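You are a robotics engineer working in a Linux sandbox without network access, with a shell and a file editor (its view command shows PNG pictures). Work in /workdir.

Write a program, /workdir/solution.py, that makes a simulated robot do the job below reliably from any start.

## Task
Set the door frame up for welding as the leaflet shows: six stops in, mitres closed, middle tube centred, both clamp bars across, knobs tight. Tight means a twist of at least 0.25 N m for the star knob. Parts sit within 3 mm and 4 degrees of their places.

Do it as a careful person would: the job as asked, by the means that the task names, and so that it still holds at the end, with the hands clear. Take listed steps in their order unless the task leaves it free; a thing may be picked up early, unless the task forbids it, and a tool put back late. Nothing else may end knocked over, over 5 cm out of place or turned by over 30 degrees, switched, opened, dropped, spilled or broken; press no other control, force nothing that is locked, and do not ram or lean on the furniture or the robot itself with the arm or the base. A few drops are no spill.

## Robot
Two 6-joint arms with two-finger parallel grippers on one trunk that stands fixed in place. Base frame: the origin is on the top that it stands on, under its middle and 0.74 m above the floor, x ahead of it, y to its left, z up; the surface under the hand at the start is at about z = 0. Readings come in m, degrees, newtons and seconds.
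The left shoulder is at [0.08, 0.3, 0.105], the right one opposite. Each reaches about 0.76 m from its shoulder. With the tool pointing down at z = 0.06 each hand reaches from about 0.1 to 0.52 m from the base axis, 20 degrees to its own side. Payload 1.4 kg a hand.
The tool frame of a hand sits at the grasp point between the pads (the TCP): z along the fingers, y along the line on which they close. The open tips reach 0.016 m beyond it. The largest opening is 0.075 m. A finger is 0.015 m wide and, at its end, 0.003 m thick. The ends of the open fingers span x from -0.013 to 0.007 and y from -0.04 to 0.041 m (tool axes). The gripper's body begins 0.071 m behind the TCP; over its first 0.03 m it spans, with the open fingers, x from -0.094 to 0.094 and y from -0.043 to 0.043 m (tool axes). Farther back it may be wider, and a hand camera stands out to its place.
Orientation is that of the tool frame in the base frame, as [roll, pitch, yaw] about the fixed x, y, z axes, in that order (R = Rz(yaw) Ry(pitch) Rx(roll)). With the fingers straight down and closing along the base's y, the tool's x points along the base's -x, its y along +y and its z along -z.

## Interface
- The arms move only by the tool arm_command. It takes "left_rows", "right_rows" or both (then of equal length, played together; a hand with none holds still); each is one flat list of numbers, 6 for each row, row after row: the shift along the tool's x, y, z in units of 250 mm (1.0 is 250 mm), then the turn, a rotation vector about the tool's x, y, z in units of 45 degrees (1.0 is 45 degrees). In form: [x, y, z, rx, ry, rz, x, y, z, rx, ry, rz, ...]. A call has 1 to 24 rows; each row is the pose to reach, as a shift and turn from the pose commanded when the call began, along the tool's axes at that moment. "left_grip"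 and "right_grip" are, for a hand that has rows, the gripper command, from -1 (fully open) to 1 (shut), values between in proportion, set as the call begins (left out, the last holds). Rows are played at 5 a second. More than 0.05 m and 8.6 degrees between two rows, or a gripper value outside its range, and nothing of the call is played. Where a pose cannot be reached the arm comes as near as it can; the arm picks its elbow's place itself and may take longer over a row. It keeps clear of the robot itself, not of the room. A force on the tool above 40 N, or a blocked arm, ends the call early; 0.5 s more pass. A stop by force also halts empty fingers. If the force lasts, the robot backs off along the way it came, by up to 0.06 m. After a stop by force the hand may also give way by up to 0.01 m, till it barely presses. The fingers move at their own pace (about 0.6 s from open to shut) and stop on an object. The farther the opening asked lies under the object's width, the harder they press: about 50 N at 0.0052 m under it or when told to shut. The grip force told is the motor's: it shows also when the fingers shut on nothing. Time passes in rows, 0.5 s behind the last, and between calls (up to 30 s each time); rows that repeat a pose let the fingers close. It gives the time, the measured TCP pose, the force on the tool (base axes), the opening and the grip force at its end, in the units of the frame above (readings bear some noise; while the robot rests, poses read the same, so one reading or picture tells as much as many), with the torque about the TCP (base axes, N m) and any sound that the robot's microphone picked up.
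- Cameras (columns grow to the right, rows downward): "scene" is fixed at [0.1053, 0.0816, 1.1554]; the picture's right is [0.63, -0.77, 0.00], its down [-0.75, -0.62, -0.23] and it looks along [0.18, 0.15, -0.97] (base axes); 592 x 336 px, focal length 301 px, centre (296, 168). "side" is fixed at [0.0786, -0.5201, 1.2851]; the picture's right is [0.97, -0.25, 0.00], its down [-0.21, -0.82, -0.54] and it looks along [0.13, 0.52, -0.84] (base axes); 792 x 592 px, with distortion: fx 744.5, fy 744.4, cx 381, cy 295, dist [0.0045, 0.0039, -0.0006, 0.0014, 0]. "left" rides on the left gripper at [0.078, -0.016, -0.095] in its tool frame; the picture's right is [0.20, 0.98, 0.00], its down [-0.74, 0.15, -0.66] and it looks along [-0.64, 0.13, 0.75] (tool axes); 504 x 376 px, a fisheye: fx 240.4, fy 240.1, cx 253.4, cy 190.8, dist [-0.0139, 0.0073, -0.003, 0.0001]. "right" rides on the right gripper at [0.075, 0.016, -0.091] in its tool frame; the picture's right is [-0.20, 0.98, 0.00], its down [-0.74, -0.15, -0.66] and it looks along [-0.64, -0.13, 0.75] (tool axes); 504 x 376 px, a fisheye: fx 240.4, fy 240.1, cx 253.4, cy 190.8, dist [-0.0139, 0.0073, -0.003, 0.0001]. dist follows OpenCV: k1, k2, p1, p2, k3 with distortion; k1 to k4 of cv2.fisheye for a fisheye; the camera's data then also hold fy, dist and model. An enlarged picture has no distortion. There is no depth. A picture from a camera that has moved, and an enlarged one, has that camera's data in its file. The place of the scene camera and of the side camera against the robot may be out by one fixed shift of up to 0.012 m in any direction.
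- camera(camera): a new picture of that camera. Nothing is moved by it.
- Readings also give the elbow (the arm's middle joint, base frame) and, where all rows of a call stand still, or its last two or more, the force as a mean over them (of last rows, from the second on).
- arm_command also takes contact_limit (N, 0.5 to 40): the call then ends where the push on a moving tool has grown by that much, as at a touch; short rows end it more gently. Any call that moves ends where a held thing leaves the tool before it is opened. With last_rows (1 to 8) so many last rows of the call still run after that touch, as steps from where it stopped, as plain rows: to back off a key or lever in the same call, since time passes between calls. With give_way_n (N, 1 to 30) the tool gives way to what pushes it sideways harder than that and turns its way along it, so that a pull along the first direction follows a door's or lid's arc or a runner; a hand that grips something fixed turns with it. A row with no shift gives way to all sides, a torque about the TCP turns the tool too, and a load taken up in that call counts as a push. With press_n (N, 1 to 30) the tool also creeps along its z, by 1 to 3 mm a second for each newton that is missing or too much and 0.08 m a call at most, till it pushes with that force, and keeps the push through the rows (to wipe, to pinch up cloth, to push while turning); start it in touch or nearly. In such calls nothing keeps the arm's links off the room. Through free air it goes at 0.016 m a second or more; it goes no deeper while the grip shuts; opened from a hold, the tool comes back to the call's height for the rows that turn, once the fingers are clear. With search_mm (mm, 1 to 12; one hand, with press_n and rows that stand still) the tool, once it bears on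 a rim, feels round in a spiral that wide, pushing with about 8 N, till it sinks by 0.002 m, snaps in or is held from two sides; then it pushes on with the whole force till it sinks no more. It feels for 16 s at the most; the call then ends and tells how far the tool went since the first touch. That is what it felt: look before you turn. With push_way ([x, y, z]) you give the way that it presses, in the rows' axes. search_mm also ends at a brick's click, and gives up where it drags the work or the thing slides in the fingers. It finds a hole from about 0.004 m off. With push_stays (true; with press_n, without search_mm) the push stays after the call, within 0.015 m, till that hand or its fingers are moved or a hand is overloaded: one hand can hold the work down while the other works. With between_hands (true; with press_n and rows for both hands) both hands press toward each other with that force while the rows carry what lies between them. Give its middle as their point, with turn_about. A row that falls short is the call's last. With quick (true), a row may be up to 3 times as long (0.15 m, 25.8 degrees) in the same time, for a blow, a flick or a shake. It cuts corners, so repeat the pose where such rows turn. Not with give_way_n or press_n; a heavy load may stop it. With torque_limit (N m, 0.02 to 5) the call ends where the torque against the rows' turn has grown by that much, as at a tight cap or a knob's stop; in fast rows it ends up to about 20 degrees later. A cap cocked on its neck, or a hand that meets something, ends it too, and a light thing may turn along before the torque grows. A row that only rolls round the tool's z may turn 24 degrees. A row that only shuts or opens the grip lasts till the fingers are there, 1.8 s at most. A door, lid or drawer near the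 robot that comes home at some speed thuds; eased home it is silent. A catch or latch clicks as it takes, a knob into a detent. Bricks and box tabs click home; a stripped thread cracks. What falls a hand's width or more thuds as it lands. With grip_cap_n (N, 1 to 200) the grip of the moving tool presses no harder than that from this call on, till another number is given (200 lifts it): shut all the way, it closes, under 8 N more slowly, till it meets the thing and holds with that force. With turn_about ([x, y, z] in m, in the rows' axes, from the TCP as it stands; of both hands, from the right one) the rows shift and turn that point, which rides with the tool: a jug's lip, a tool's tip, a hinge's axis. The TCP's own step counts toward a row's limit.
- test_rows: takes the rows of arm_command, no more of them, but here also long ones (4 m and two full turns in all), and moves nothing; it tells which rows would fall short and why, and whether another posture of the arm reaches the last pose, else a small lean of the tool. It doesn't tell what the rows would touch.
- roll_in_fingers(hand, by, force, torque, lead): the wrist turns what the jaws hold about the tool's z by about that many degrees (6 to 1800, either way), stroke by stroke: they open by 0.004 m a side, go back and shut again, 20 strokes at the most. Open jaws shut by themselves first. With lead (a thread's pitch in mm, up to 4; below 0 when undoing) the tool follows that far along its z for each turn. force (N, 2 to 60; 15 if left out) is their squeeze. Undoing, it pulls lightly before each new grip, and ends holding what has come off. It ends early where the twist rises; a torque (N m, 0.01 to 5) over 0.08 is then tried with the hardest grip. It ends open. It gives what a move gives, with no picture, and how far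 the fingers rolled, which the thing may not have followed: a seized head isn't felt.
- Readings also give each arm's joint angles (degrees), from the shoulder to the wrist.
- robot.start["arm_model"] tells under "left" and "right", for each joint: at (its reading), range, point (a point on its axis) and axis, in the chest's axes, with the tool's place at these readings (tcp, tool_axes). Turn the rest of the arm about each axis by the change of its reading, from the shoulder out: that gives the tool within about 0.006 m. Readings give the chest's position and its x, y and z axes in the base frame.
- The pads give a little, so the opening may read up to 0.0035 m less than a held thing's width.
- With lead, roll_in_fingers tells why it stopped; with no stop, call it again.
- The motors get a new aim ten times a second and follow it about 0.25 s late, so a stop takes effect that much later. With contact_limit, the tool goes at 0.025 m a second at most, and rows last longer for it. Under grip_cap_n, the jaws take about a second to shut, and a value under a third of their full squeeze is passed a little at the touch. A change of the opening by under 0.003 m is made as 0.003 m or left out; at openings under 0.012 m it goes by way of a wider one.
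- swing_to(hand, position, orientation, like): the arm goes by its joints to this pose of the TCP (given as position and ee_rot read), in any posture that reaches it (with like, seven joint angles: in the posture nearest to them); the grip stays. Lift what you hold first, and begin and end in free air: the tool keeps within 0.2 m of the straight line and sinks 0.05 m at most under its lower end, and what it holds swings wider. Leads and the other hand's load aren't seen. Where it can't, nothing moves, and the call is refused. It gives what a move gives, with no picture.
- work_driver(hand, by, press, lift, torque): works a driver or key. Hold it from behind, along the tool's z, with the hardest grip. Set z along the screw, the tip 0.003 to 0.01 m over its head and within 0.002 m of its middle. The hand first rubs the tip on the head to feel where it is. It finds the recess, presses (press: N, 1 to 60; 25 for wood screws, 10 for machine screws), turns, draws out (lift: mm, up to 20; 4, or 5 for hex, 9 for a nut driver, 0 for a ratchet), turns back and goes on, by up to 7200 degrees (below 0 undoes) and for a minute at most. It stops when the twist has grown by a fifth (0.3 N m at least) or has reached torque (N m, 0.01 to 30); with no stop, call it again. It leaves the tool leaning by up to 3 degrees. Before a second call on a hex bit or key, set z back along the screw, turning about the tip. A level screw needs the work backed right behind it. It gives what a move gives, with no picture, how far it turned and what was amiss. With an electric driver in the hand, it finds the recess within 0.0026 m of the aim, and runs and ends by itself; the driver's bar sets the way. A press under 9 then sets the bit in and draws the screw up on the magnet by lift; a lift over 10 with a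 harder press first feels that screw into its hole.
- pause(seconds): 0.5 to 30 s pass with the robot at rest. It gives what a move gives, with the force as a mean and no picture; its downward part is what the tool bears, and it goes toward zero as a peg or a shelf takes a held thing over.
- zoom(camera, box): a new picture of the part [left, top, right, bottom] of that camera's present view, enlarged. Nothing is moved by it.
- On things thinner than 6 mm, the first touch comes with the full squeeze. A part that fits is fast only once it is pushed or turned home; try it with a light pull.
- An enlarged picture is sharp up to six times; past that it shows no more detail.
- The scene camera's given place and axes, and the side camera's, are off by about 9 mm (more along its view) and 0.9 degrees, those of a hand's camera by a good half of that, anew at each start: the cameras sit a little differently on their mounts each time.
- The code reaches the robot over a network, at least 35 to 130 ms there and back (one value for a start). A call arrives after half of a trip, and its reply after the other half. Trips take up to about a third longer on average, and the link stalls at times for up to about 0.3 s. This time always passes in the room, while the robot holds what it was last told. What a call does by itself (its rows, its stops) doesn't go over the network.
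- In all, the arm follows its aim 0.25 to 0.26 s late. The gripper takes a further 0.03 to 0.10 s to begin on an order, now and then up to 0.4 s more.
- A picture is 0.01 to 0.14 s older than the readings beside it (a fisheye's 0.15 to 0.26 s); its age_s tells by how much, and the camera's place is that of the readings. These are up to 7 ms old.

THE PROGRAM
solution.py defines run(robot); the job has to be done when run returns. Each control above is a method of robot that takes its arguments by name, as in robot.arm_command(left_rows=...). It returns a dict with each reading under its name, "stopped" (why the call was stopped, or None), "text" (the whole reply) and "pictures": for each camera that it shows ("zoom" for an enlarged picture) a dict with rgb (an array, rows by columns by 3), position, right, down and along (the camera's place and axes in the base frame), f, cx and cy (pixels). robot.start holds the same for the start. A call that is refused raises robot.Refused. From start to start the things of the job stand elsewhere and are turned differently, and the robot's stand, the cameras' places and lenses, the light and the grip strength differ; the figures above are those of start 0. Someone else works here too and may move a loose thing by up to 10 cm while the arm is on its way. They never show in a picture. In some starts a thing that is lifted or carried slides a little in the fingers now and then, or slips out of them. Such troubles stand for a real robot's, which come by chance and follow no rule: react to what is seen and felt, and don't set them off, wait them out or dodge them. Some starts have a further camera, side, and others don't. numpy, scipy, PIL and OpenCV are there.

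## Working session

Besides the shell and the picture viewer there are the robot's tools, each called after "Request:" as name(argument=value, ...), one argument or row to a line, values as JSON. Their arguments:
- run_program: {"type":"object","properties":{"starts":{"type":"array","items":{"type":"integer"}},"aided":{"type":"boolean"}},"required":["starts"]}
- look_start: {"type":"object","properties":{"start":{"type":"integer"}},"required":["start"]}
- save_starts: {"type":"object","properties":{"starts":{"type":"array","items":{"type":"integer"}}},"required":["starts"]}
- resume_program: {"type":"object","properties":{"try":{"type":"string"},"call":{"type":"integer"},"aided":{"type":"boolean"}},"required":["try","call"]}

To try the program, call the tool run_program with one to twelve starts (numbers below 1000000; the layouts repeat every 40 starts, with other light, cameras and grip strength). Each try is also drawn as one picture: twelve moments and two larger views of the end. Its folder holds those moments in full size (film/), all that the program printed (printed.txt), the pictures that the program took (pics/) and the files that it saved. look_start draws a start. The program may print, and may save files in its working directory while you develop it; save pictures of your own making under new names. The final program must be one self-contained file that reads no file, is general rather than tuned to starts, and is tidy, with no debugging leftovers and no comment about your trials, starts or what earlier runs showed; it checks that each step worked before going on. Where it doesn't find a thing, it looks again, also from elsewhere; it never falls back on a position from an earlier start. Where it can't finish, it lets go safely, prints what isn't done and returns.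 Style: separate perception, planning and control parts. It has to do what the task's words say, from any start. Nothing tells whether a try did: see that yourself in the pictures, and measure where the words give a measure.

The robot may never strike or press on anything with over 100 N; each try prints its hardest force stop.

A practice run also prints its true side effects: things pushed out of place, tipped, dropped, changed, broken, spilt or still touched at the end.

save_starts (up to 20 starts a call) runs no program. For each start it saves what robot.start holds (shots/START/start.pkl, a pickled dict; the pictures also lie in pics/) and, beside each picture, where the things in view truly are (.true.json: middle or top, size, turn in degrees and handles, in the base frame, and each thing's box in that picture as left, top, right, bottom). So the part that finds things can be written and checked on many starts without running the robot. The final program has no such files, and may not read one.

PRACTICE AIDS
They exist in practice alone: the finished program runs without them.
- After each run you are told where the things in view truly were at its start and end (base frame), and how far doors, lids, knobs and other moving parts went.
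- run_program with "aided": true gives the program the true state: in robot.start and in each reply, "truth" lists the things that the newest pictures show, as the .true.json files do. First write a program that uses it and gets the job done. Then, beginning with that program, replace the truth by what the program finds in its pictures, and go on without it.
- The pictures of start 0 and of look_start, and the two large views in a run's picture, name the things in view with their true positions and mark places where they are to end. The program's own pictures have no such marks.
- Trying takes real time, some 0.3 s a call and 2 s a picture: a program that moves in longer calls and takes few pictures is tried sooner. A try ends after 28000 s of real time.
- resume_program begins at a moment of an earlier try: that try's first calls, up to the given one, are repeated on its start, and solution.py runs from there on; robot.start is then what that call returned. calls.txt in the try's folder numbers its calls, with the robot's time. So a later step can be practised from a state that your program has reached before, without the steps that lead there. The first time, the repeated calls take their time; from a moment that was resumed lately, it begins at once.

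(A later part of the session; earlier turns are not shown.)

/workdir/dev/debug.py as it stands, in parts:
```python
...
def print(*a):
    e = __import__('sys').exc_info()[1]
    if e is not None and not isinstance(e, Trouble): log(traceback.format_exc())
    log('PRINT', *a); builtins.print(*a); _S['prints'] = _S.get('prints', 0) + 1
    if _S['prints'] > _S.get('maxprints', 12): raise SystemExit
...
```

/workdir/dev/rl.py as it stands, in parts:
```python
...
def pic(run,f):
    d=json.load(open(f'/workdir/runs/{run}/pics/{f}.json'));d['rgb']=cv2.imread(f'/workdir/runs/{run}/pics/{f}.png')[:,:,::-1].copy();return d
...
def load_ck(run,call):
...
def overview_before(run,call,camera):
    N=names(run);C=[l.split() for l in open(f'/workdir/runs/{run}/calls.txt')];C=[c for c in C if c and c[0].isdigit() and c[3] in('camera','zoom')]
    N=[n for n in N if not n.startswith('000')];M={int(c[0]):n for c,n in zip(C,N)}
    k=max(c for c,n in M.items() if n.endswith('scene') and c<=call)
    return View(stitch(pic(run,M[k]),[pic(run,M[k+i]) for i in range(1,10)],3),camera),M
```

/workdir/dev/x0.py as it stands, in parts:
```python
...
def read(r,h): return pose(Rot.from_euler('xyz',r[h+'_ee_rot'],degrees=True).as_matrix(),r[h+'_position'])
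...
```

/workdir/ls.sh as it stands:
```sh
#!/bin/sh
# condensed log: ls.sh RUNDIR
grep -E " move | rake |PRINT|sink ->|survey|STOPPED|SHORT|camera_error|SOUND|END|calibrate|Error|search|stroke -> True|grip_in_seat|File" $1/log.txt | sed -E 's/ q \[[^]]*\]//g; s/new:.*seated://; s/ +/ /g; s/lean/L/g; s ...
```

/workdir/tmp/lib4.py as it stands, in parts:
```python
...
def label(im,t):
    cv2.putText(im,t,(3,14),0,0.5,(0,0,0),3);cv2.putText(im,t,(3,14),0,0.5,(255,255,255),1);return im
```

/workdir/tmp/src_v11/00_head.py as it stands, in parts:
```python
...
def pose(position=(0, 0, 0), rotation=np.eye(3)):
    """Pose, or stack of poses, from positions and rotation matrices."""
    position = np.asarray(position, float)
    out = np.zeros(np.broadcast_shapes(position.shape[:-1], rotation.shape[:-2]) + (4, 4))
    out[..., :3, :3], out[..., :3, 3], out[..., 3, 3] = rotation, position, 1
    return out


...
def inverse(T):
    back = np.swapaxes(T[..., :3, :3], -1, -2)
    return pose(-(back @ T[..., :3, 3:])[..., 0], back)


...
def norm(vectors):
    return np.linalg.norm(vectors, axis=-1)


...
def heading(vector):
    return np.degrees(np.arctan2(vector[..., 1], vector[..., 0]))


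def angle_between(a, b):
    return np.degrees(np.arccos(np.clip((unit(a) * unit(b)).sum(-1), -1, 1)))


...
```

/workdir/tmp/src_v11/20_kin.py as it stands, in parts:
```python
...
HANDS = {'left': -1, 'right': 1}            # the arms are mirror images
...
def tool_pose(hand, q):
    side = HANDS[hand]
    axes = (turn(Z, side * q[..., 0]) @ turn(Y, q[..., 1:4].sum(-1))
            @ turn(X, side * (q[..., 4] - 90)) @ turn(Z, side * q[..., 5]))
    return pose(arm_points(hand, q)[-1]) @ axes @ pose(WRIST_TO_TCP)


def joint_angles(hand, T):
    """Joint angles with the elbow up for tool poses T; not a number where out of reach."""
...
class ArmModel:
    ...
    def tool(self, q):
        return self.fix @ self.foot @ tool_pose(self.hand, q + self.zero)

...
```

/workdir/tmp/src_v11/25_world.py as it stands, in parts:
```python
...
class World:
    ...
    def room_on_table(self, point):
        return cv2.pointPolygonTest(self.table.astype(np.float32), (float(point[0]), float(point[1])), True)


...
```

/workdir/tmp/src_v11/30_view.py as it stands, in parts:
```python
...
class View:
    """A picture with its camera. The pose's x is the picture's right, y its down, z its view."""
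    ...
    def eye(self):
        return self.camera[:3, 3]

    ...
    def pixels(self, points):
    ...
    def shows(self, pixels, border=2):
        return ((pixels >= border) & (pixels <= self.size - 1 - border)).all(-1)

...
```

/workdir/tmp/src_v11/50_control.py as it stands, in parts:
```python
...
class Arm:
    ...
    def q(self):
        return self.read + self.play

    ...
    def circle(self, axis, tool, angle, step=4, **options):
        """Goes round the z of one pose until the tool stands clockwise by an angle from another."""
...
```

Request:
run_program(
  starts=[134,135,136,137,139,140,141,142,143,144,145,146],
)

```text
start 134: the program ran to its end; ended at 1900 s after 1354 calls; force stops 0; side effects: none; picture: runs/054_start134/film.png
truly, at the start (base frame, m): round stop middle [0.133, -0.505, 0.021], turned 157.0 degrees; round stop middle [0.184, -0.418, 0.021], turned 148.0 degrees; round stop middle [0.217, -0.282, 0.021], turned 151.0 degrees; round stop middle [0.122, -0.452, 0.021], turned -152.0 degrees; round stop middle [0.201, -0.516, 0.021], turned -97.0 degrees; round stop middle [0.131, -0.213, 0.021], turned 90.0 degrees; long frame tube middle [0.423, 0.291, 0.01], turned 89.0 degrees; long frame tube middle [0.358, 0.215, 0.01], turned -80.0 degrees; short frame tube middle [0.246, 0.18, 0.01], turned -102.0 degrees; short frame tube middle [0.151, 0.139, 0.01], turned 95.0 degrees; middle tube middle [0.204, 0.311, 0.01], turned 135.0 degrees; clamp bar middle [0.469, 0.006, 0.006], turned -177.0 degrees; clamp bar middle [0.474, -0.32, 0.006], turned -105.0 degrees; star knob middle [0.373, -0.475, 0.015], turned -31.0 degrees; star knob middle [0.483, -0.483, 0.015], turned 101.0 degrees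; door frame leaflet middle [0.614, -0.001, 0.133], turned -88.0 degrees
truly, at the end (base frame, m): round stop middle [0.375, -0.025, 0.03], turned -112.0 degrees; round stop middle [0.275, -0.225, 0.03], turned 179.0 degrees; round stop middle [0.225, -0.025, 0.03], turned -164.0 degrees; round stop middle [0.375, -0.175, 0.03], turned -48.0 degrees; round stop middle [0.225, -0.175, 0.03], turned -145.0 degrees; round stop middle [0.325, 0.025, 0.03], turned -135.0 degrees; long frame tube middle [0.353, -0.101, 0.034], turned 90.0 degrees; long frame tube middle [0.247, -0.1, 0.034], turned -90.0 degrees; short frame tube middle [0.3, 0.002, 0.034], turned -179.0 degrees; short frame tube middle [0.3, -0.202, 0.034], turned 0.0 degrees; middle tube middle [0.3, -0.1, 0.034], turned 0.0 degrees; clamp bar middle [0.299, -0.151, 0.05], turned 90.0 degrees; clamp bar middle [0.301, -0.05, 0.05], turned -90.0 degrees; star knob middle [0.3, -0.15, 0.07], turned 25.0 degrees; star knob middle [0.3, -0.05, 0.07], turned -21.0 degrees
The door frame is set up.

start 135: the program ran to its end; ended at 2244 s after 1429 calls; force stops 0; side effects: none; picture: runs/054_start135/film.png
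truly, at the start (base frame, m): round stop middle [0.337, -0.156, 0.021], turned 75.0 degrees; round stop middle [0.111, -0.098, 0.021], turned 131.0 degrees; round stop middle [0.159, -0.183, 0.021], turned -38.0 degrees; round stop middle [0.23, -0.07, 0.021], turned -18.0 degrees; round stop middle [0.17, -0.37, 0.021], turned -96.0 degrees; round stop middle [0.469, -0.361, 0.021], turned -127.0 degrees; long frame tube middle [0.614, 0.285, 0.01], turned -9.0 degrees; long frame tube middle [0.409, 0.405, 0.01], turned -77.0 degrees; short frame tube middle [0.287, 0.266, 0.01], turned 163.0 degrees; short frame tube middle [0.317, 0.462, 0.01], turned 120.0 degrees; middle tube middle [0.177, 0.236, 0.01], turned -88.0 degrees; clamp bar middle [0.442, -0.166, 0.006], turned -96.0 degrees; clamp bar middle [0.444, -0.253, 0.006], turned -51.0 degrees; star knob middle [0.528, 0.05, 0.015], turned 179.0 degrees; star knob middle [0.411, -0.384, 0.015], turned 117.0 degrees; door frame leaflet middle [0.674, 0.001, 0.133], turned -92.0 degrees
truly, at the end (base frame, m): round stop middle [0.275, -0.025, 0.03], turned 33.0 degrees; round stop middle [0.425, 0.125, 0.03], turned -3.0 degrees; round stop middle [0.325, -0.075, 0.03], turned -39.0 degrees; round stop middle [0.275, 0.125, 0.03], turned -16.0 degrees; round stop middle [0.375, 0.175, 0.03], turned -138.0 degrees; round stop middle [0.425, -0.025, 0.03], turned -65.0 degrees; long frame tube middle [0.403, 0.051, 0.034], turned 90.0 degrees; long frame tube middle [0.297, 0.05, 0.034], turned -90.0 degrees; short frame tube middle [0.349, 0.152, 0.034], turned -180.0 degrees; short frame tube middle [0.351, -0.052, 0.034], turned 0.0 degrees; middle tube middle [0.351, 0.05, 0.034], turned 0.0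 degrees; clamp bar middle [0.35, 0.0, 0.05], turned -90.0 degrees; clamp bar middle [0.35, 0.1, 0.05], turned -90.0 degrees; star knob middle [0.35, 0.1, 0.07], turned 157.0 degrees; star knob middle [0.35, 0.0, 0.07], turned 104.0 degrees
Looking again: a stop is not where it was seen.
The door frame is set up.

start 136: the program ran to its end; ended at 2108 s after 1408 calls; force stops 0; side effects: none; picture: runs/054_start136/film.png
truly, at the start (base frame, m): round stop middle [0.136, -0.089, 0.021], turned 131.0 degrees; round stop middle [0.19, 0.092, 0.021], turned -80.0 degrees; round stop middle [0.207, -0.165, 0.021], turned -20.0 degrees; round stop middle [0.376, -0.072, 0.021], turned -2.0 degrees; round stop middle [0.158, -0.146, 0.021], turned -79.0 degrees; round stop middle [0.153, 0.008, 0.021], turned -112.0 degrees; long frame tube middle [0.475, 0.372, 0.01], turned 100.0 degrees; long frame tube middle [0.368, 0.502, 0.01], turned -89.0 degrees; short frame tube middle [0.302, 0.411, 0.01], turned -87.0 degrees; short frame tube middle [0.177, 0.445, 0.01], turned -82.0 degrees; middle tube middle [0.262, 0.548, 0.01], turned 43.0 degrees; clamp bar middle [0.514, 0.098, 0.006], turned 14.0 degrees; clamp bar middle [0.378, -0.215, 0.006], turned -20.0 degrees; star knob middle [0.475, -0.173, 0.015], turned 123.0 degrees; star knob middle [0.589, -0.138, 0.015], turned 155.0 degrees; door frame leaflet middle [0.667, 0.131, 0.133], turned -90.0 degrees
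truly, at the end (base frame, m): round stop middle [0.425, 0.075, 0.03], turned -4.0 degrees; round stop middle [0.275, 0.225, 0.03], turned -125.0 degrees; round stop middle [0.325, 0.025, 0.03], turned 85.0 degrees; round stop middle [0.275, 0.075, 0.03], turned 86.0 degrees; round stop middle [0.375, 0.275, 0.03], turned 101.0 degrees; round stop middle [0.425, 0.225, 0.03], turned -145.0 degrees; long frame tube middle [0.403, 0.15, 0.034], turned 90.0 degrees; long frame tube middle [0.297, 0.149, 0.034], turned -90.0 degrees; short frame tube middle [0.35, 0.048, 0.034], turned 0.0 degrees; short frame tube middle [0.349, 0.251, 0.034], turned -180.0 degrees; middle tube middle [0.351, 0.151, 0.034], turned 0.0 degrees; clamp bar middle [0.349, 0.2, 0.05], turned 90.0 degrees; clamp bar middle [0.349, 0.1, 0.05], turned 90.0 degrees; star knob middle [0.35, 0.2, 0.07], turned 82.0 degrees; star knob middle [0.35, 0.1, 0.07], turned -91.0 degrees
Looking again: stopped in row 6 (left hand): the held thing left the tool; the commanded pose is now the measured one.
Looking again: a clamp bar is not where it was seen.
The door frame is set up.

start 137: the program ran to its end; ended at 2423 s after 1719 calls; force stops 0; side effects: none; picture: runs/054_start137/film.png
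truly, at the start (base frame, m): round stop middle [0.127, 0.043, 0.021], turned 4.0 degrees; round stop middle [0.163, 0.102, 0.021], turned 58.0 degrees; round stop middle [0.134, -0.019, 0.021], turned -23.0 degrees; round stop middle [0.114, -0.106, 0.021], turned 150.0 degrees; round stop middle [0.065, -0.152, 0.021], turned 14.0 degrees; round stop middle [0.353, -0.067, 0.012], turned -179.0 degrees; long frame tube middle [0.499, 0.554, 0.01], turned -104.0 degrees; long frame tube middle [0.419, 0.457, 0.01], turned -86.0 degrees; short frame tube middle [0.344, 0.449, 0.01], turned -86.0 degrees; short frame tube middle [0.217, 0.623, 0.01], turned 37.0 degrees; middle tube middle [0.243, 0.373, 0.01], turned 69.0 degrees; clamp bar middle [0.55, -0.137, 0.006], turned 16.0 degrees; clamp bar middle [0.501, 0.223, 0.006], turned 28.0 degrees; star knob middle [0.463, -0.058, 0.015], turned -109.0 degrees; star knob middle [0.428, -0.132, 0.015], turned -62.0 degrees; door frame leaflet middle [0.663, 0.207, 0.133], turned -90.0 degrees
truly, at the end (base frame, m): round stop middle [0.275, 0.075, 0.03], turned -11.0 degrees; round stop middle [0.275, 0.225, 0.03], turned 56.0 degrees; round stop middle [0.425, 0.225, 0.03], turned -9.0 degrees; round stop middle [0.325, 0.025, 0.03], turned 180.0 degrees; round stop middle [0.375, 0.275, 0.03], turned 103.0 degrees; round stop middle [0.425, 0.075, 0.03], turned -69.0 degrees; long frame tube middle [0.297, 0.15, 0.034], turned -90.0 degrees; long frame tube middle [0.403, 0.15, 0.034], turned 90.0 degrees; short frame tube middle [0.351, 0.048, 0.034], turned -1.0 degrees; short frame tube middle [0.351, 0.252, 0.034], turned -180.0 degrees; middle tube middle [0.351, 0.15, 0.034], turned 0.0 degrees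; clamp bar middle [0.351, 0.1, 0.05], turned -90.0 degrees; clamp bar middle [0.35, 0.2, 0.05], turned 90.0 degrees; star knob middle [0.35, 0.1, 0.07], turned 103.0 degrees; star knob middle [0.35, 0.2, 0.07], turned -159.0 degrees
Looking again: a long tube is not where it was seen.
The door frame is set up.

start 139: the program ran to its end; ended at 923 s after 694 calls; force stops 0; side effects: none; picture: runs/054_start139/film.png
truly, at the start (base frame, m): round stop middle [0.219, -0.227, 0.021], turned 165.0 degrees; round stop middle [0.164, 0.03, 0.021], turned 129.0 degrees; round stop middle [0.197, -0.3, 0.021], turned -105.0 degrees; round stop middle [0.211, -0.329, 0.012], turned -67.0 degrees; round stop middle [0.203, -0.058, 0.021], turned 12.0 degrees; round stop middle [0.677, -0.121, 0.021], turned -101.0 degrees; long frame tube middle [0.494, 0.364, 0.01], turned 95.0 degrees; long frame tube middle [0.427, 0.372, 0.01], turned -87.0 degrees; short frame tube middle [0.225, 0.245, 0.01], turned -97.0 degrees; short frame tube middle [0.311, 0.37, 0.01], turned 165.0 degrees; middle tube middle [0.23, 0.472, 0.01], turned 70.0 degrees; clamp bar middle [0.522, -0.149, 0.006], turned 125.0 degrees; clamp bar middle [0.358, -0.182, 0.006], turned -8.0 degrees; star knob middle [0.482, -0.313, 0.015], turned -77.0 degrees; star knob middle [0.381, -0.299, 0.015], turned -105.0 degrees; door frame leaflet middle [0.655, 0.147, 0.133], turned -98.0 degrees
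truly, at the end (base frame, m): round stop middle [0.325, -0.075, 0.03], turned 91.0 degrees; round stop middle [0.275, 0.125, 0.03], turned 83.0 degrees; round stop middle [0.425, -0.025, 0.03], turned 91.0 degrees; round stop middle [0.375, 0.175, 0.03], turned 76.0 degrees; round stop middle [0.275, -0.025, 0.03], turned -3.0 degrees; round stop middle [0.677, -0.121, 0.021], turned -101.0 degrees; long frame tube middle [0.494, 0.364, 0.01], turned 95.0 degrees; long frame tube middle [0.427, 0.372, 0.01], turned -87.0 degrees; short frame tube middle [0.225, 0.245, 0.01], turned -97.0 degrees; short frame tube middle [0.311, 0.37, 0.01], turned 165.0 degrees; middle tube middle [0.23, 0.472, 0.01], turned 70.0 degrees; clamp bar middle [0.522, -0.149, 0.006], turned 125.0 degrees; clamp bar middle [0.358, -0.182, 0.006], turned -8.0 degrees; star knob middle [0.482, -0.313, 0.015], turned -77.0 degrees; star knob middle [0.381, -0.299, 0.015], turned -105.0 degrees
Looking again: a stop was not found.
Looking again: a stop was not found.
Not done: no stop at B4; no long tube at row 4; no long tube at row 1; no short tube at column A; no short tube at column F; no middle tube at the middle; no clamp bar at the left stud; no clamp bar at the right stud; no star knob at the left stud; no star knob at the right stud.

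start 140: the program ran to its end; ended at 2437 s after 1923 calls; force stops 0; side effects: none; picture: runs/054_start140/film.png
truly, at the start (base frame, m): round stop middle [0.343, -0.147, 0.021], turned -136.0 degrees; round stop middle [0.208, -0.116, 0.021], turned -124.0 degrees; round stop middle [0.576, -0.307, 0.021], turned 177.0 degrees; round stop middle [0.489, 0.088, 0.021], turned -131.0 degrees; round stop middle [0.114, -0.158, 0.021], turned 119.0 degrees; round stop middle [0.18, 0.072, 0.021], turned 108.0 degrees; long frame tube middle [0.561, 0.41, 0.01], turned -65.0 degrees; long frame tube middle [0.357, 0.369, 0.01], turned -102.0 degrees; short frame tube middle [0.455, 0.333, 0.01], turned -79.0 degrees; short frame tube middle [0.23, 0.316, 0.01], turned -109.0 degrees; middle tube middle [0.161, 0.156, 0.01], turned 92.0 degrees; clamp bar middle [0.375, -0.37, 0.006], turned -180.0 degrees; clamp bar middle [0.445, -0.244, 0.006], turned -91.0 degrees; star knob middle [0.221, -0.052, 0.015], turned 110.0 degrees; star knob middle [0.51, -0.399, 0.015], turned 121.0 degrees; door frame leaflet middle [0.633, 0.027, 0.133], turned -91.0 degrees
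truly, at the end (base frame, m): round stop middle [0.275, -0.025, 0.03], turned 178.0 degrees; round stop middle [0.325, -0.075, 0.03], turned -169.0 degrees; round stop middle [0.375, 0.175, 0.03], turned -169.0 degrees; round stop middle [0.425, 0.125, 0.03], turned 19.0 degrees; round stop middle [0.425, -0.025, 0.03], turned -1.0 degrees; round stop middle [0.275, 0.125, 0.03], turned 58.0 degrees; long frame tube middle [0.403, 0.05, 0.034], turned 90.0 degrees; long frame tube middle [0.297, 0.051, 0.034], turned -90.0 degrees; short frame tube middle [0.349, 0.152, 0.034], turned 180.0 degrees; short frame tube middle [0.349, -0.052, 0.034], turned 0.0 degrees; middle tube middle [0.35, 0.05, 0.034], turned 0.0 degrees; clamp bar middle [0.35, 0.099, 0.05], turned -90.0 degrees; clamp bar middle [0.35, -0.001, 0.05], turned -90.0 degrees; star knob middle [0.35, 0.1, 0.07], turned 45.0 degrees; star knob middle [0.35, 0.0, 0.07], turned 103.0 degrees
The door frame is set up.

start 141: the program ran to its end; ended at 2122 s after 1481 calls; force stops 0; side effects: none; picture: runs/054_start141/film.png
truly, at the start (base frame, m): round stop middle [0.122, -0.172, 0.021], turned 179.0 degrees; round stop middle [0.146, -0.096, 0.021], turned -10.0 degrees; round stop middle [0.11, 0.074, 0.021], turned -19.0 degrees; round stop middle [0.655, -0.236, 0.021], turned 25.0 degrees; round stop middle [0.394, -0.063, 0.021], turned -140.0 degrees; round stop middle [0.202, -0.14, 0.021], turned -116.0 degrees; long frame tube middle [0.479, 0.441, 0.01], turned 105.0 degrees; long frame tube middle [0.391, 0.474, 0.01], turned -87.0 degrees; short frame tube middle [0.316, 0.418, 0.01], turned -105.0 degrees; short frame tube middle [0.185, 0.446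, 0.01], turned 5.0 degrees; middle tube middle [0.302, 0.598, 0.01], turned 149.0 degrees; clamp bar middle [0.49, -0.063, 0.006], turned -25.0 degrees; clamp bar middle [0.499, 0.069, 0.006], turned 35.0 degrees; star knob middle [0.383, -0.125, 0.015], turned 20.0 degrees; star knob middle [0.519, -0.25, 0.015], turned 93.0 degrees; door frame leaflet middle [0.656, 0.222, 0.133], turned -90.0 degrees
truly, at the end (base frame, m): round stop middle [0.425, 0.075, 0.03], turned 76.0 degrees; round stop middle [0.275, 0.225, 0.03], turned 154.0 degrees; round stop middle [0.275, 0.075, 0.03], turned 56.0 degrees; round stop middle [0.425, 0.225, 0.03], turned 30.0 degrees; round stop middle [0.325, 0.025, 0.03], turned 26.0 degrees; round stop middle [0.375, 0.275, 0.03], turned 155.0 degrees; long frame tube middle [0.297, 0.15, 0.034], turned -90.0 degrees; long frame tube middle [0.403, 0.15, 0.034], turned 90.0 degrees; short frame tube middle [0.35, 0.252, 0.034], turned -180.0 degrees; short frame tube middle [0.35, 0.048, 0.034], turned -1.0 degrees; middle tube middle [0.351, 0.15, 0.034], turned 0.0 degrees; clamp bar middle [0.349, 0.1, 0.05], turned -90.0 degrees; clamp bar middle [0.349, 0.201, 0.05], turned 90.0 degrees; star knob middle [0.35, 0.2, 0.07], turned 15.0 degrees; star knob middle [0.35, 0.1, 0.07], turned -155.0 degrees
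Looking again: a short tube is not where it was seen.
The door frame is set up.

start 142: the program ran to its end; ended at 2365 s after 2145 calls; force stops 0; side effects: none; picture: runs/054_start142/film.png
truly, at the start (base frame, m): round stop middle [0.171, 0.135, 0.021], turned 67.0 degrees; round stop middle [0.205, -0.17, 0.021], turned 41.0 degrees; round stop middle [0.231, 0.182, 0.021], turned 98.0 degrees; round stop middle [0.337, -0.124, 0.021], turned -176.0 degrees; round stop middle [0.054, 0.079, 0.021], turned 129.0 degrees; round stop middle [0.199, -0.001, 0.021], turned -171.0 degrees; long frame tube middle [0.482, 0.584, 0.01], turned -108.0 degrees; long frame tube middle [0.381, 0.555, 0.01], turned -95.0 degrees; short frame tube middle [0.279, 0.528, 0.01], turned -98.0 degrees; short frame tube middle [0.14, 0.603, 0.01], turned -50.0 degrees; middle tube middle [0.228, 0.468, 0.01], turned -95.0 degrees; clamp bar middle [0.526, -0.015, 0.006], turned -72.0 degrees; clamp bar middle [0.512, 0.205, 0.006], turned -15.0 degrees; star knob middle [0.348, -0.191, 0.015], turned 0.0 degrees; star knob middle [0.396, -0.129, 0.015], turned -70.0 degrees
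truly, at the end (base frame, m): round stop middle [0.275, 0.325, 0.03], turned 21.0 degrees; round stop middle [0.275, 0.175, 0.03], turned 86.0 degrees; round stop middle [0.325, 0.125, 0.03], turned -15.0 degrees; round stop middle [0.425, 0.325, 0.03], turned -117.0 degrees; round stop middle [0.375, 0.375, 0.03], turned -131.0 degrees; round stop middle [0.425, 0.175, 0.03], turned 40.0 degrees; long frame tube middle [0.297, 0.25, 0.034], turned -90.0 degrees; long frame tube middle [0.403, 0.25, 0.034], turned 90.0 degrees; short frame tube middle [0.35, 0.352, 0.034], turned -180.0 degrees; short frame tube middle [0.35, 0.148, 0.034], turned 0.0 degrees; middle tube middle [0.351, 0.25, 0.034], turned -179.0 degrees; clamp bar middle [0.349, 0.2, 0.05], turned -90.0 degrees; clamp bar middle [0.351, 0.3, 0.05], turned 90.0 degrees; star knob middle [0.35, 0.3, 0.07], turned -18.0 degrees; star knob middle [0.35, 0.2, 0.07], turned -139.0 degrees
Looking again: a stop is not where it was seen.
Looking again: no free way for the arm.
Looking again: a star knob has slid too far in the fingers.
The door frame is set up.

start 143: the program ran to its end; ended at 2102 s after 1329 calls; force stops 0; side effects: none; picture: runs/054_start143/film.png
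truly, at the start (base frame, m): round stop middle [0.415, -0.068, 0.021], turned -59.0 degrees; round stop middle [0.202, 0.064, 0.021], turned -165.0 degrees; round stop middle [0.449, 0.036, 0.021], turned -10.0 degrees; round stop middle [0.134, 0.04, 0.021], turned 129.0 degrees; round stop middle [0.624, -0.177, 0.021], turned -70.0 degrees; round stop middle [0.523, 0.104, 0.021], turned -179.0 degrees; long frame tube middle [0.573, 0.548, 0.01], turned 86.0 degrees; long frame tube middle [0.408, 0.551, 0.01], turned -111.0 degrees; short frame tube middle [0.244, 0.499, 0.01], turned -106.0 degrees; short frame tube middle [0.104, 0.565, 0.01], turned -48.0 degrees; middle tube middle [0.236, 0.669, 0.01], turned 40.0 degrees; clamp bar middle [0.191, 0.288, 0.006], turned -16.0 degrees; clamp bar middle [0.504, 0.273, 0.006], turned -11.0 degrees; star knob middle [0.185, -0.117, 0.015], turned -146.0 degrees; star knob middle [0.514, -0.139, 0.015], turned 34.0 degrees; door frame leaflet middle [0.657, 0.206, 0.133], turned -89.0 degrees
truly, at the end (base frame, m): round stop middle [0.325, 0.125, 0.03], turned 106.0 degrees; round stop middle [0.375, 0.375, 0.03], turned -127.0 degrees; round stop middle [0.275, 0.175, 0.03], turned -129.0 degrees; round stop middle [0.275, 0.325, 0.03], turned -143.0 degrees; round stop middle [0.425, 0.325, 0.03], turned 4.0 degrees; round stop middle [0.425, 0.175, 0.03], turned -165.0 degrees; long frame tube middle [0.297, 0.25, 0.034], turned -90.0 degrees; long frame tube middle [0.403, 0.25, 0.034], turned 90.0 degrees; short frame tube middle [0.351, 0.352, 0.034], turned -180.0 degrees; short frame tube middle [0.35, 0.148, 0.034], turned 0.0 degrees; middle tube middle [0.351, 0.251, 0.034], turned 0.0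 degrees; clamp bar middle [0.35, 0.2, 0.05], turned -90.0 degrees; clamp bar middle [0.35, 0.3, 0.05], turned 90.0 degrees; star knob middle [0.35, 0.3, 0.07], turned -153.0 degrees; star knob middle [0.35, 0.2, 0.07], turned 153.0 degrees
Looking again: a stop is not where it was seen.
The door frame is set up.

start 144: the program ran to its end; ended at 2184 s after 1640 calls; force stops 0; side effects: none; picture: runs/054_start144/film.png
truly, at the start (base frame, m): round stop middle [0.182, 0.043, 0.021], turned 78.0 degrees; round stop middle [0.204, -0.229, 0.012], turned -94.0 degrees; round stop middle [0.13, -0.216, 0.021], turned 53.0 degrees; round stop middle [0.477, -0.23, 0.021], turned -114.0 degrees; round stop middle [0.24, -0.136, 0.021], turned 50.0 degrees; round stop middle [0.23, -0.082, 0.021], turned 19.0 degrees; long frame tube middle [0.511, 0.435, 0.01], turned -87.0 degrees; long frame tube middle [0.454, 0.395, 0.01], turned -98.0 degrees; short frame tube middle [0.348, 0.332, 0.01], turned -72.0 degrees; short frame tube middle [0.285, 0.377, 0.01], turned 88.0 degrees; middle tube middle [0.124, 0.181, 0.01], turned 49.0 degrees; clamp bar middle [0.132, -0.034, 0.006], turned -173.0 degrees; clamp bar middle [0.393, -0.256, 0.006], turned 11.0 degrees; star knob middle [0.49, -0.145, 0.015], turned -22.0 degrees; star knob middle [0.398, -0.13, 0.015], turned 151.0 degrees; door frame leaflet middle [0.657, 0.109, 0.133], turned -89.0 degrees
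truly, at the end (base frame, m): round stop middle [0.275, 0.125, 0.03], turned 33.0 degrees; round stop middle [0.375, 0.175, 0.03], turned -56.0 degrees; round stop middle [0.425, 0.125, 0.03], turned -20.0 degrees; round stop middle [0.325, -0.075, 0.03], turned 171.0 degrees; round stop middle [0.425, -0.025, 0.03], turned -72.0 degrees; round stop middle [0.275, -0.025, 0.03], turned 18.0 degrees; long frame tube middle [0.297, 0.05, 0.034], turned -90.0 degrees; long frame tube middle [0.403, 0.05, 0.034], turned 90.0 degrees; short frame tube middle [0.35, -0.052, 0.034], turned 0.0 degrees; short frame tube middle [0.35, 0.152, 0.034], turned -180.0 degrees; middle tube middle [0.35, 0.05, 0.034], turned 180.0 degrees; clamp bar middle [0.35, 0.1, 0.05], turned -90.0 degrees; clamp bar middle [0.351, 0.0, 0.05], turned -90.0 degrees; star knob middle [0.35, 0.1, 0.07], turned 22.0 degrees; star knob middle [0.35, 0.0, 0.07], turned 78.0 degrees
The door frame is set up.

start 145: the program ran to its end; ended at 2123 s after 1670 calls; force stops 0; side effects: none; picture: runs/054_start145/film.png
truly, at the start (base frame, m): round stop middle [0.195, -0.029, 0.021], turned -96.0 degrees; round stop middle [0.128, -0.401, 0.021], turned -176.0 degrees; round stop middle [0.202, -0.254, 0.021], turned -78.0 degrees; round stop middle [0.401, -0.379, 0.021], turned -69.0 degrees; round stop middle [0.152, -0.255, 0.021], turned 87.0 degrees; round stop middle [0.382, -0.614, 0.021], turned -95.0 degrees; long frame tube middle [0.546, 0.223, 0.01], turned 41.0 degrees; long frame tube middle [0.386, 0.164, 0.01], turned -88.0 degrees; short frame tube middle [0.33, 0.12, 0.01], turned -90.0 degrees; short frame tube middle [0.199, 0.115, 0.01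], turned -92.0 degrees; middle tube middle [0.512, 0.048, 0.01], turned 17.0 degrees; clamp bar middle [0.44, -0.583, 0.006], turned 176.0 degrees; clamp bar middle [0.477, -0.458, 0.006], turned -58.0 degrees; star knob middle [0.289, -0.525, 0.015], turned 109.0 degrees; star knob middle [0.504, -0.357, 0.015], turned -74.0 degrees
truly, at the end (base frame, m): round stop middle [0.375, -0.025, 0.03], turned -107.0 degrees; round stop middle [0.425, -0.075, 0.03], turned -41.0 degrees; round stop middle [0.275, -0.075, 0.03], turned -48.0 degrees; round stop middle [0.275, -0.225, 0.03], turned -70.0 degrees; round stop middle [0.325, -0.275, 0.03], turned 72.0 degrees; round stop middle [0.425, -0.225, 0.03], turned 100.0 degrees; long frame tube middle [0.403, -0.15, 0.034], turned 90.0 degrees; long frame tube middle [0.297, -0.148, 0.034], turned -90.0 degrees; short frame tube middle [0.352, -0.253, 0.034], turned 0.0 degrees; short frame tube middle [0.351, -0.048, 0.034], turned 180.0 degrees; middle tube middle [0.351, -0.15, 0.034], turned 0.0 degrees; clamp bar middle [0.35, -0.2, 0.05], turned -90.0 degrees; clamp bar middle [0.35, -0.1, 0.05], turned -90.0 degrees; star knob middle [0.35, -0.2, 0.07], turned -143.0 degrees; star knob middle [0.35, -0.1, 0.07], turned -142.0 degrees
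Looking again: a stop is not where it was seen.
The door frame is set up.

start 146: the program ran to its end; ended at 2077 s after 1371 calls; force stops 0; side effects: none; picture: runs/054_start146/film.png
truly, at the start (base frame, m): round stop middle [0.373, 0.054, 0.021], turned -101.0 degrees; round stop middle [0.215, 0.042, 0.021], turned -160.0 degrees; round stop middle [0.103, 0.009, 0.021], turned 51.0 degrees; round stop middle [0.228, 0.205, 0.021], turned 109.0 degrees; round stop middle [0.204, -0.129, 0.021], turned 153.0 degrees; round stop middle [0.426, -0.169, 0.021], turned -125.0 degrees; long frame tube middle [0.532, 0.588, 0.01], turned 8.0 degrees; long frame tube middle [0.387, 0.563, 0.01], turned -86.0 degrees; short frame tube middle [0.267, 0.528, 0.01], turned -88.0 degrees; short frame tube middle [0.109, 0.501, 0.01], turned -125.0 degrees; middle tube middle [0.221, 0.753, 0.01], turned 87.0 degrees; clamp bar middle [0.558, -0.123, 0.006], turned 26.0 degrees; clamp bar middle [0.469, -0.031, 0.006], turned 11.0 degrees; star knob middle [0.325, -0.169, 0.015], turned -39.0 degrees; star knob middle [0.476, 0.202, 0.015], turned 34.0 degrees; door frame leaflet middle [0.644, 0.299, 0.133], turned -93.0 degrees
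truly, at the end (base frame, m): round stop middle [0.275, 0.175, 0.03], turned -147.0 degrees; round stop middle [0.425, 0.325, 0.03], turned 153.0 degrees; round stop middle [0.325, 0.125, 0.03], turned 51.0 degrees; round stop middle [0.275, 0.325, 0.03], turned 108.0 degrees; round stop middle [0.425, 0.175, 0.03], turned 4.0 degrees; round stop middle [0.375, 0.375, 0.03], turned -64.0 degrees; long frame tube middle [0.297, 0.25, 0.034], turned -90.0 degrees; long frame tube middle [0.403, 0.25, 0.034], turned 90.0 degrees; short frame tube middle [0.35, 0.352, 0.034], turned -180.0 degrees; short frame tube middle [0.35, 0.149, 0.034], turned 0.0 degrees; middle tube middle [0.35, 0.249, 0.034], turned 1.0 degrees; clamp bar middle [0.35, 0.2, 0.05], turned 91.0 degrees; clamp bar middle [0.35, 0.299, 0.05], turned 90.0 degrees; star knob middle [0.35, 0.2, 0.07], turned -100.0 degrees; star knob middle [0.35, 0.3, 0.07], turned 75.0 degrees
The door frame is set up.
```

```bash
cd /workdir; ./ls.sh runs/054_start139 170; ls runs/054_start139 | head -40; cat tmp/ts.py
```

```text
 29 20 camera_error -> [-47.07 -11.28 0. ]
 68 41 calibrate left 10 0.52 [-0.76 0.36 -0.09 -0.81 -0.95 2.24] [-3.82 4.6 -0.21]
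 121 67 calibrate right 10 0.66 [ 0.23 0.61 -0.16 -0.03 0.97 1.03] [-0.5 1.69 -1.46]
 132 111 survey -> n=14 
 132 111 search stop
 382 249 PRINT Looking again: a stop was not found.
 398 264 survey -> n=14 
 398 264 move left stop  [205. -54. 20.] L 0 ==> left stop E1 at [278. -22. 30.] L 0
 446 297 sink -> True
 460 315 survey -> n=14 
 460 315 move left stop  [166. 33. 20.] L 0 ==> left stop B1 at [277. 128. 30.] L 0
 498 340 sink -> True
 511 358 survey -> n=14 
 511 360 planned, search refused/ok [0, 2] cpu 0
 511 360 move right stop  [ 222. -223. 20.] L 0 ==> right stop F2 at [328. -72. 30.] L 0
 551 387 sink -> True
 564 405 survey -> n=14 
 564 405 move right stop  [ 201. -296. 21.] L 5 ==> right stop E4 at [428. -21. 30.] L 5
 615 439 sink -> True
 631 457 survey -> n=14 
 631 482 planned, search refused/ok [2, 23] cpu 2
 631 482 move right stop  [ 214. -324. 12.] L 20 ==> right stop  [ 200. -240. 12.] L 20
 671 516 survey -> n=14 
 671 516 move left stop  [ 208. -234. 12.] L 45 ==> left stop A3 at [377. 178. 30.] L 45
 728 551 sink -> True
 740 568 survey -> n=14 
 740 568 search stop
 907 689 PRINT Looking again: a stop was not found.
 923 694 PRINT Not done: no stop at B4; no long tube at row 4; no long tube at row 1; no short tube at column A; no short tube at column F; no middle tube at the middle; 
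 923 694 END real 1040 cpu 164
calls.txt
ck_111.pkl
ck_264.pkl
ck_315.pkl
ck_358.pkl
ck_405.pkl
ck_457.pkl
ck_516.pkl
ck_568.pkl
film
film.png
log.txt
moves.pkl
pics
printed.txt
sheet00.jpg
sheet01.jpg
sheet02.jpg
sheet03.jpg
sheet04.jpg
sheet05.jpg
sheet06.jpg
sheet07.jpg
sheet08.jpg
sheet09.jpg
sheet10.jpg
sheet11.jpg
sheet12.jpg
sheet13.jpg
sheet14.jpg
sheet15.jpg
sheet16.jpg
sheet17.jpg
sheet18.jpg
sheet19.jpg
sheet20.jpg
sheet21.jpg
sheet22.jpg
sheet23.jpg
sheet24.jpg
exec(open('/workdir/dev/rl.py').read())
np.set_printoptions(linewidth=200,suppress=True,precision=1)
for a in sys.argv[1:]:
    run,call=a.split(':');call=int(call)
    w,ms,st=load_ck(run,call);v,M=overview_before(run,call,st['scene'])
    k=max(c for c,n in M.items() if n.endswith('scene') and c<=call)
    views=[View(pic(run,M[c]),st['scene']) for c in range(k+10,call+1) if c in M]
    first=[True]
    def enlarge(P):
        ok=[u for u in views if u.shows(u.pixels(P)).any()]
        return [View(u.picture|dict(rgb=u.rgb),st['scene']) for u in ok] or [v]
    t0=time.process_time()
    update_parts(v,w,trunks(ms),enlarge)
    print(a,'cpu %.1f'%(time.process_time()-t0),len(w.parts),[(p.kind.name,p.seat,p.askew,(p.position*1e3).round().tolist(),round(heading(p.pose[:3,0])),round(angle_between(p.pose[:3,2],Z))) for p in w.parts if w.is_over_plate(p) and (not p.seat or p.askew)],'covered',[p.kind.name[0] for p in w.parts if w.is_covered(p)])
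    act=plan_next(w,ms)
    print('    ',act if not isinstance(act,list) else [(h.hand,h.site.kind.name,h.site.seat,(h.at[:3,3]*1e3).round()) for h in act],what_is_left(w))
```

View /workdir/runs/054_start139/film.png

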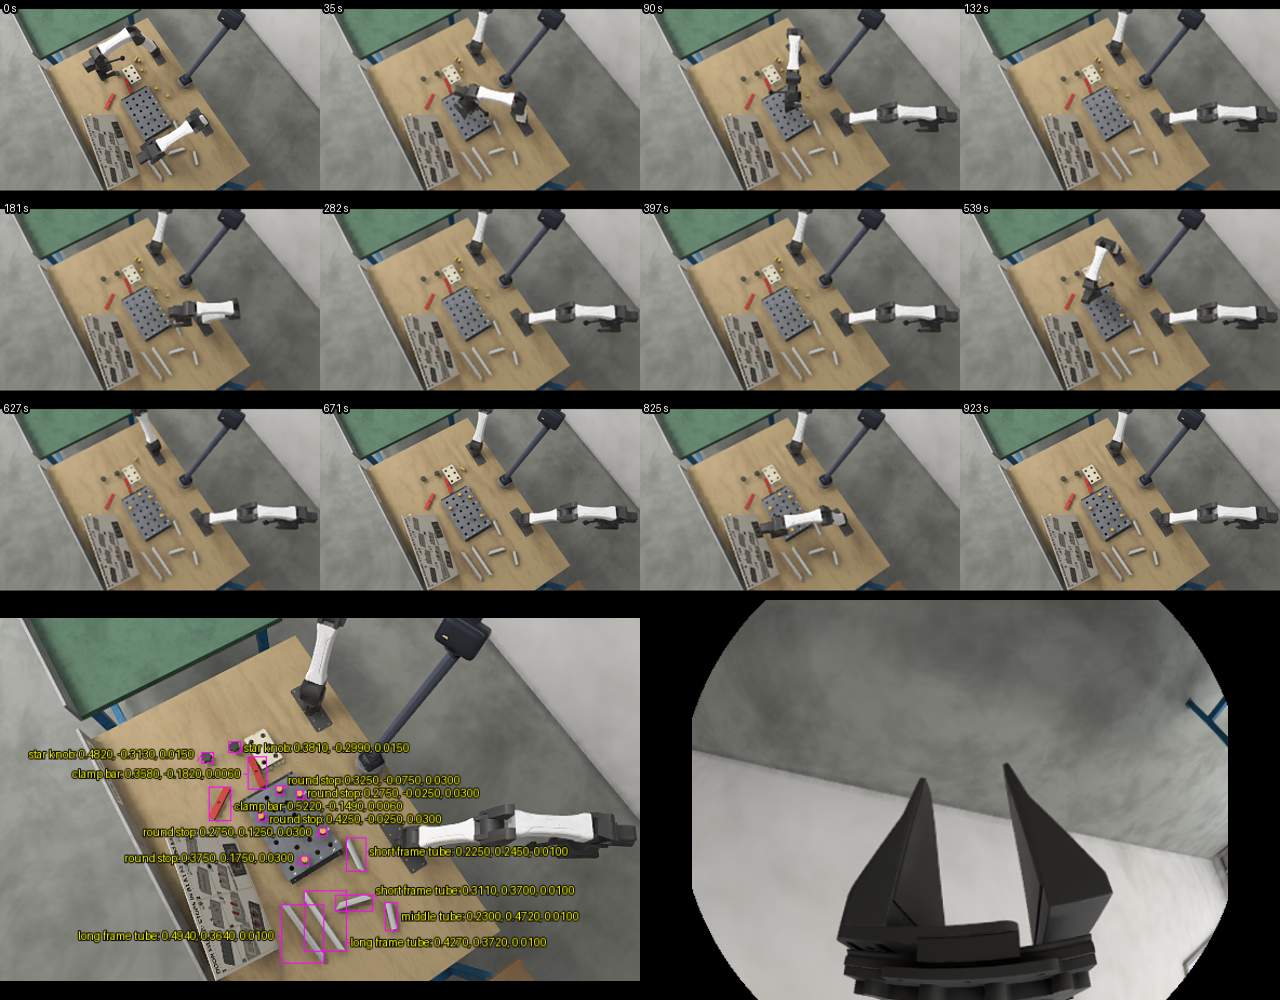

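```bash
cd /workdir && grep -n "SEARCH_POSTURES" -A3 src/20_kin.py src/00_head.py | head -20; cat > tmp/srch.py <<'EOF'
exec(open('/workdir/dev/rl.py').read())
np.set_printoptions(linewidth=200,suppress=True,precision=2)
run,ck,end='054_start139',568,689
w,ms,st=load_ck(run,ck);v,M=overview_before(run,ck,st['scene'])
T=np.array([0.677,-0.121,0.03])+[.003,.004,0]
print('leaflet',w.leaflet.position,heading(w.leaflet.pose[:3,0]),'table',w.table.min(0),w.table.max(0),w.room_on_table(T),list(st['pics']))
ims=[]
im=v.rgb[:,:,::-1].copy();p=v.pixels(T[None])[0].round().astype(int);cv2.circle(im,tuple(p.tolist()),25,(0,0,255),1);ims.append(label(cv2.resize(im[p[1]-94:p[1]+94,p[0]-126:p[0]+126],(504,376)),'scene'))
for c,n in M.items():
    if ck<c<=end and n.split('_')[1] in HANDS:
        hand=n.split('_')[1];A=st['arms'][hand][0];mount=inverse(tool_pose(hand,A['first_posture']))@View(dict(st['pics'][hand],rgb=np.zeros((2,2,3)))).given
        P=pic(run,n);q=joint_angles(hand,View(P).given@inverse(mount));m=ms[hand];m.fix=np.eye(4);u=View(P,m.tool(q)@m.mount)
        p=u.pixels(T[None])[0];sl=angle_between(u.eye-T,Z)
        print(c,hand,q.round(),'eye',u.eye,'pix',p,'slant %.0f'%sl,'dist %.2f'%norm(u.eye-T),'shows',u.shows(p))
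        if u.shows(p):
            im=u.rgb[:,:,::-1].copy();cv2.circle(im,tuple(p.round().astype(int).tolist()),16,(0,0,255),1);ims.append(label(im,'%d %s %.0f'%(c,hand,sl)))
ims=ims[:9];ims+=[ims[0]*0]*(-len(ims)%3)
cv2.imwrite('tmp/t.png',np.vstack([np.hstack(ims[i:i+3]) for i in range(0,len(ims),3)]))
EOF
python3 tmp/srch.py
```

```text
src/20_kin.py:14:SEARCH_POSTURES = np.array([[azimuth, shoulder, 92 - shoulder, 86, 90, 0.0]
src/20_kin.py-15-                            for shoulder, way in ((-25, 1), (10, -1), (32, 1))
src/20_kin.py-16-                            for azimuth in range(-90, 121, 30)[::way]])
src/20_kin.py-17-FULL_OPENING = 0.075
leaflet [0.57 0.16 0.  ] -8.20927104869789 table [-0.05 -0.59] [0.8  0.71] 0.1227474877439272 ['scene', 'left', 'right']
570 left [-90. -25. 116.  87.  90.   1.] eye [0.08 0.35 0.25] pix [   2.68 -145.03] slant 74 dist 0.79 shows False
572 left [-60. -24. 117.  85.  90.   0.] eye [0.1  0.33 0.24] pix [-69.59  10.75] slant 74 dist 0.77 shows False
574 left [-30. -25. 117.  86.  90.  -0.] eye [0.1  0.31 0.25] pix [-35.52 156.06] slant 73 dist 0.75 shows False
576 left [  0. -25. 117.  86.  90.   0.] eye [0.1  0.29 0.25] pix [ 57.86 256.67] slant 73 dist 0.74 shows True
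578 left [ 30. -25. 117.  86.  90.  -1.] eye [0.08 0.27 0.25] pix [187.35 308.07] slant 73 dist 0.74 shows True
580 left [ 60. -25. 117.  86.  90.   0.] eye [0.06 0.26 0.25] pix [313.25 317.83] slant 73 dist 0.76 shows True
582 left [ 90. -25. 117.  86.  90.   0.] eye [0.04 0.26 0.24] pix [438.04 277.78] slant 74 dist 0.78 shows True
584 left [121. -25. 117.  86.  91.   1.] eye [0.02 0.28 0.25] pix [539.35 197.17] slant 74 dist 0.80 shows False
588 left [91. 11. 81. 86. 90.  0.] eye [0.04 0.1  0.27] pix [477.05 241.55] slant 71 dist 0.72 shows True
591 left [60. 10. 82. 86. 91.  1.] eye [0.14 0.12 0.27] pix [337.42 289.89] slant 68 dist 0.64 shows True
593 left [30. 10. 82. 86. 90. -0.] eye [0.22 0.19 0.26] pix [182.61 281.76] slant 67 dist 0.60 shows True
595 left [-0. 10. 82. 86. 91.  1.] eye [0.26 0.29 0.27] pix [ 36.11 210.12] slant 68 dist 0.63 shows True
597 left [-30.  10.  82.  86.  90.  -0.] eye [0.24 0.39 0.27] pix [-47.9   95.12] slant 71 dist 0.71 shows False
599 left [-60.  10.  81.  86.  90.  -0.] eye [0.17 0.47 0.27] pix [-57.93 -47.42] slant 73 dist 0.81 shows False
601 left [-90.  10.  82.  86.  90.  -0.] eye [0.07 0.5  0.27] pix [  41.24 -177.22] slant 75 dist 0.90 shows False
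603 left [-90.  33.  59.  85.  90.   0.] eye [0.07 0.6  0.23] pix [  57.17 -195.01] slant 78 dist 0.96 shows False
605 left [-59.  32.  59.  86.  90.   0.] eye [0.22 0.55 0.23] pix [-55.49 -77.11] slant 76 dist 0.84 shows False
607 left [-29.  33.  60.  86.  90.  -0.] eye [0.32 0.44 0.22] pix [-69.65  72.09] slant 74 dist 0.69 shows False
609 left [ 0. 32. 59. 86. 90. -0.] eye [0.35 0.29 0.23] pix [ 17.85 196.25] slant 69 dist 0.56 shows True
611 left [31. 32. 60. 87. 90.  0.] eye [0.3  0.14 0.23] pix [182.1  281.49] slant 66 dist 0.50 shows True
627 left [61. 32. 60. 86. 90. -0.] eye [0.19 0.04 0.23] pix [369.96 283.1 ] slant 69 dist 0.56 shows True
630 left [90. 32. 60. 86. 90.  0.] eye [0.04 0.01 0.23] pix [504.92 228.76] slant 73 dist 0.68 shows False
637 right [-90. -25. 117.  87.  91.   1.] eye [ 0.08 -0.34  0.25] pix [565.95 -43.81] slant 71 dist 0.68 shows False
639 right [-60. -25. 117.  86.  90.  -0.] eye [ 0.09 -0.33  0.24] pix [563.16 111.24] slant 71 dist 0.66 shows False
641 right [-30. -25. 117.  86.  90.   0.] eye [ 0.11 -0.31  0.24] pix [487.85 226.09] slant 71 dist 0.64 shows True
643 right [  0. -25. 117.  86.  89.  -1.] eye [ 0.1  -0.28  0.24] pix [366.08 288.07] slant 70 dist 0.64 shows True
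645 right [ 30. -25. 117.  86.  90.  -0.] eye [ 0.09 -0.26  0.24] pix [241.12 310.33] slant 71 dist 0.65 shows True
647 right [ 60. -25. 117.  86.  89.  -0.] eye [ 0.07 -0.25  0.24] pix [112.33 281.98] slant 71 dist 0.66 shows True
649 right [ 90. -25. 117.  86.  90.   0.] eye [ 0.04 -0.26  0.24] pix [  6.3  211.25] slant 72 dist 0.68 shows True
651 right [120. -25. 117.  86.  90.  -0.] eye [ 0.03 -0.27  0.24] pix [-59.53  99.1 ] slant 72 dist 0.70 shows False
656 right [90. 10. 82. 86. 90.  0.] eye [ 0.04 -0.1   0.26] pix [-24.53 157.89] slant 70 dist 0.68 shows False
659 right [60. 10. 82. 86. 90. -0.] eye [ 0.15 -0.12  0.26] pix [ 75.76 239.82] slant 66 dist 0.58 shows True
661 right [30. 10. 81. 87. 90.  0.] eye [ 0.23 -0.19  0.26] pix [222.59 273.73] slant 63 dist 0.52 shows True
663 right [-0. 10. 83. 86. 90. -0.] eye [ 0.26 -0.28  0.26] pix [381.23 251.54] slant 63 dist 0.51 shows True
665 right [-30.  10.  82.  86.  91.  -0.] eye [ 0.24 -0.39  0.26] pix [511.8  165.82] slant 66 dist 0.57 shows False
667 right [-60.  10.  82.  86.  90.   0.] eye [ 0.17 -0.46  0.26] pix [568.28  35.77] slant 69 dist 0.66 shows False
669 right [-90.  10.  82.  86.  89.  -0.] eye [ 0.08 -0.5   0.26] pix [ 534.43 -102.66] slant 72 dist 0.75 shows False
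671 right [-90.  32.  60.  86.  90.  -0.] eye [ 0.07 -0.59  0.23] pix [ 528.7 -127.1] slant 76 dist 0.79 shows False
673 right [-59.  32.  59.  86.  90.  -0.] eye [ 0.22 -0.55  0.23] pix [583.36   3.88] slant 73 dist 0.66 shows False
675 right [-30.  32.  60.  87.  89.  -0.] eye [ 0.32 -0.43  0.23] pix [535.73 138.9 ] slant 68 dist 0.51 shows False
677 right [ 0. 32. 60. 86. 90. -0.] eye [ 0.36 -0.28  0.23] pix [396.22 237.02] slant 62 dist 0.41 shows True
679 right [30. 32. 60. 87. 90. -0.] eye [ 0.31 -0.14  0.23] pix [199.25 269.27] slant 62 dist 0.42 shows True
686 right [60. 32. 60. 86. 90. -0.] eye [ 0.19 -0.04  0.23] pix [ 40.69 221.72] slant 68 dist 0.53 shows True
689 right [90. 32. 59. 86. 90. -0.] eye [ 0.04 -0.    0.23] pix [-53.17 130.94] slant 73 dist 0.68 shows False
```

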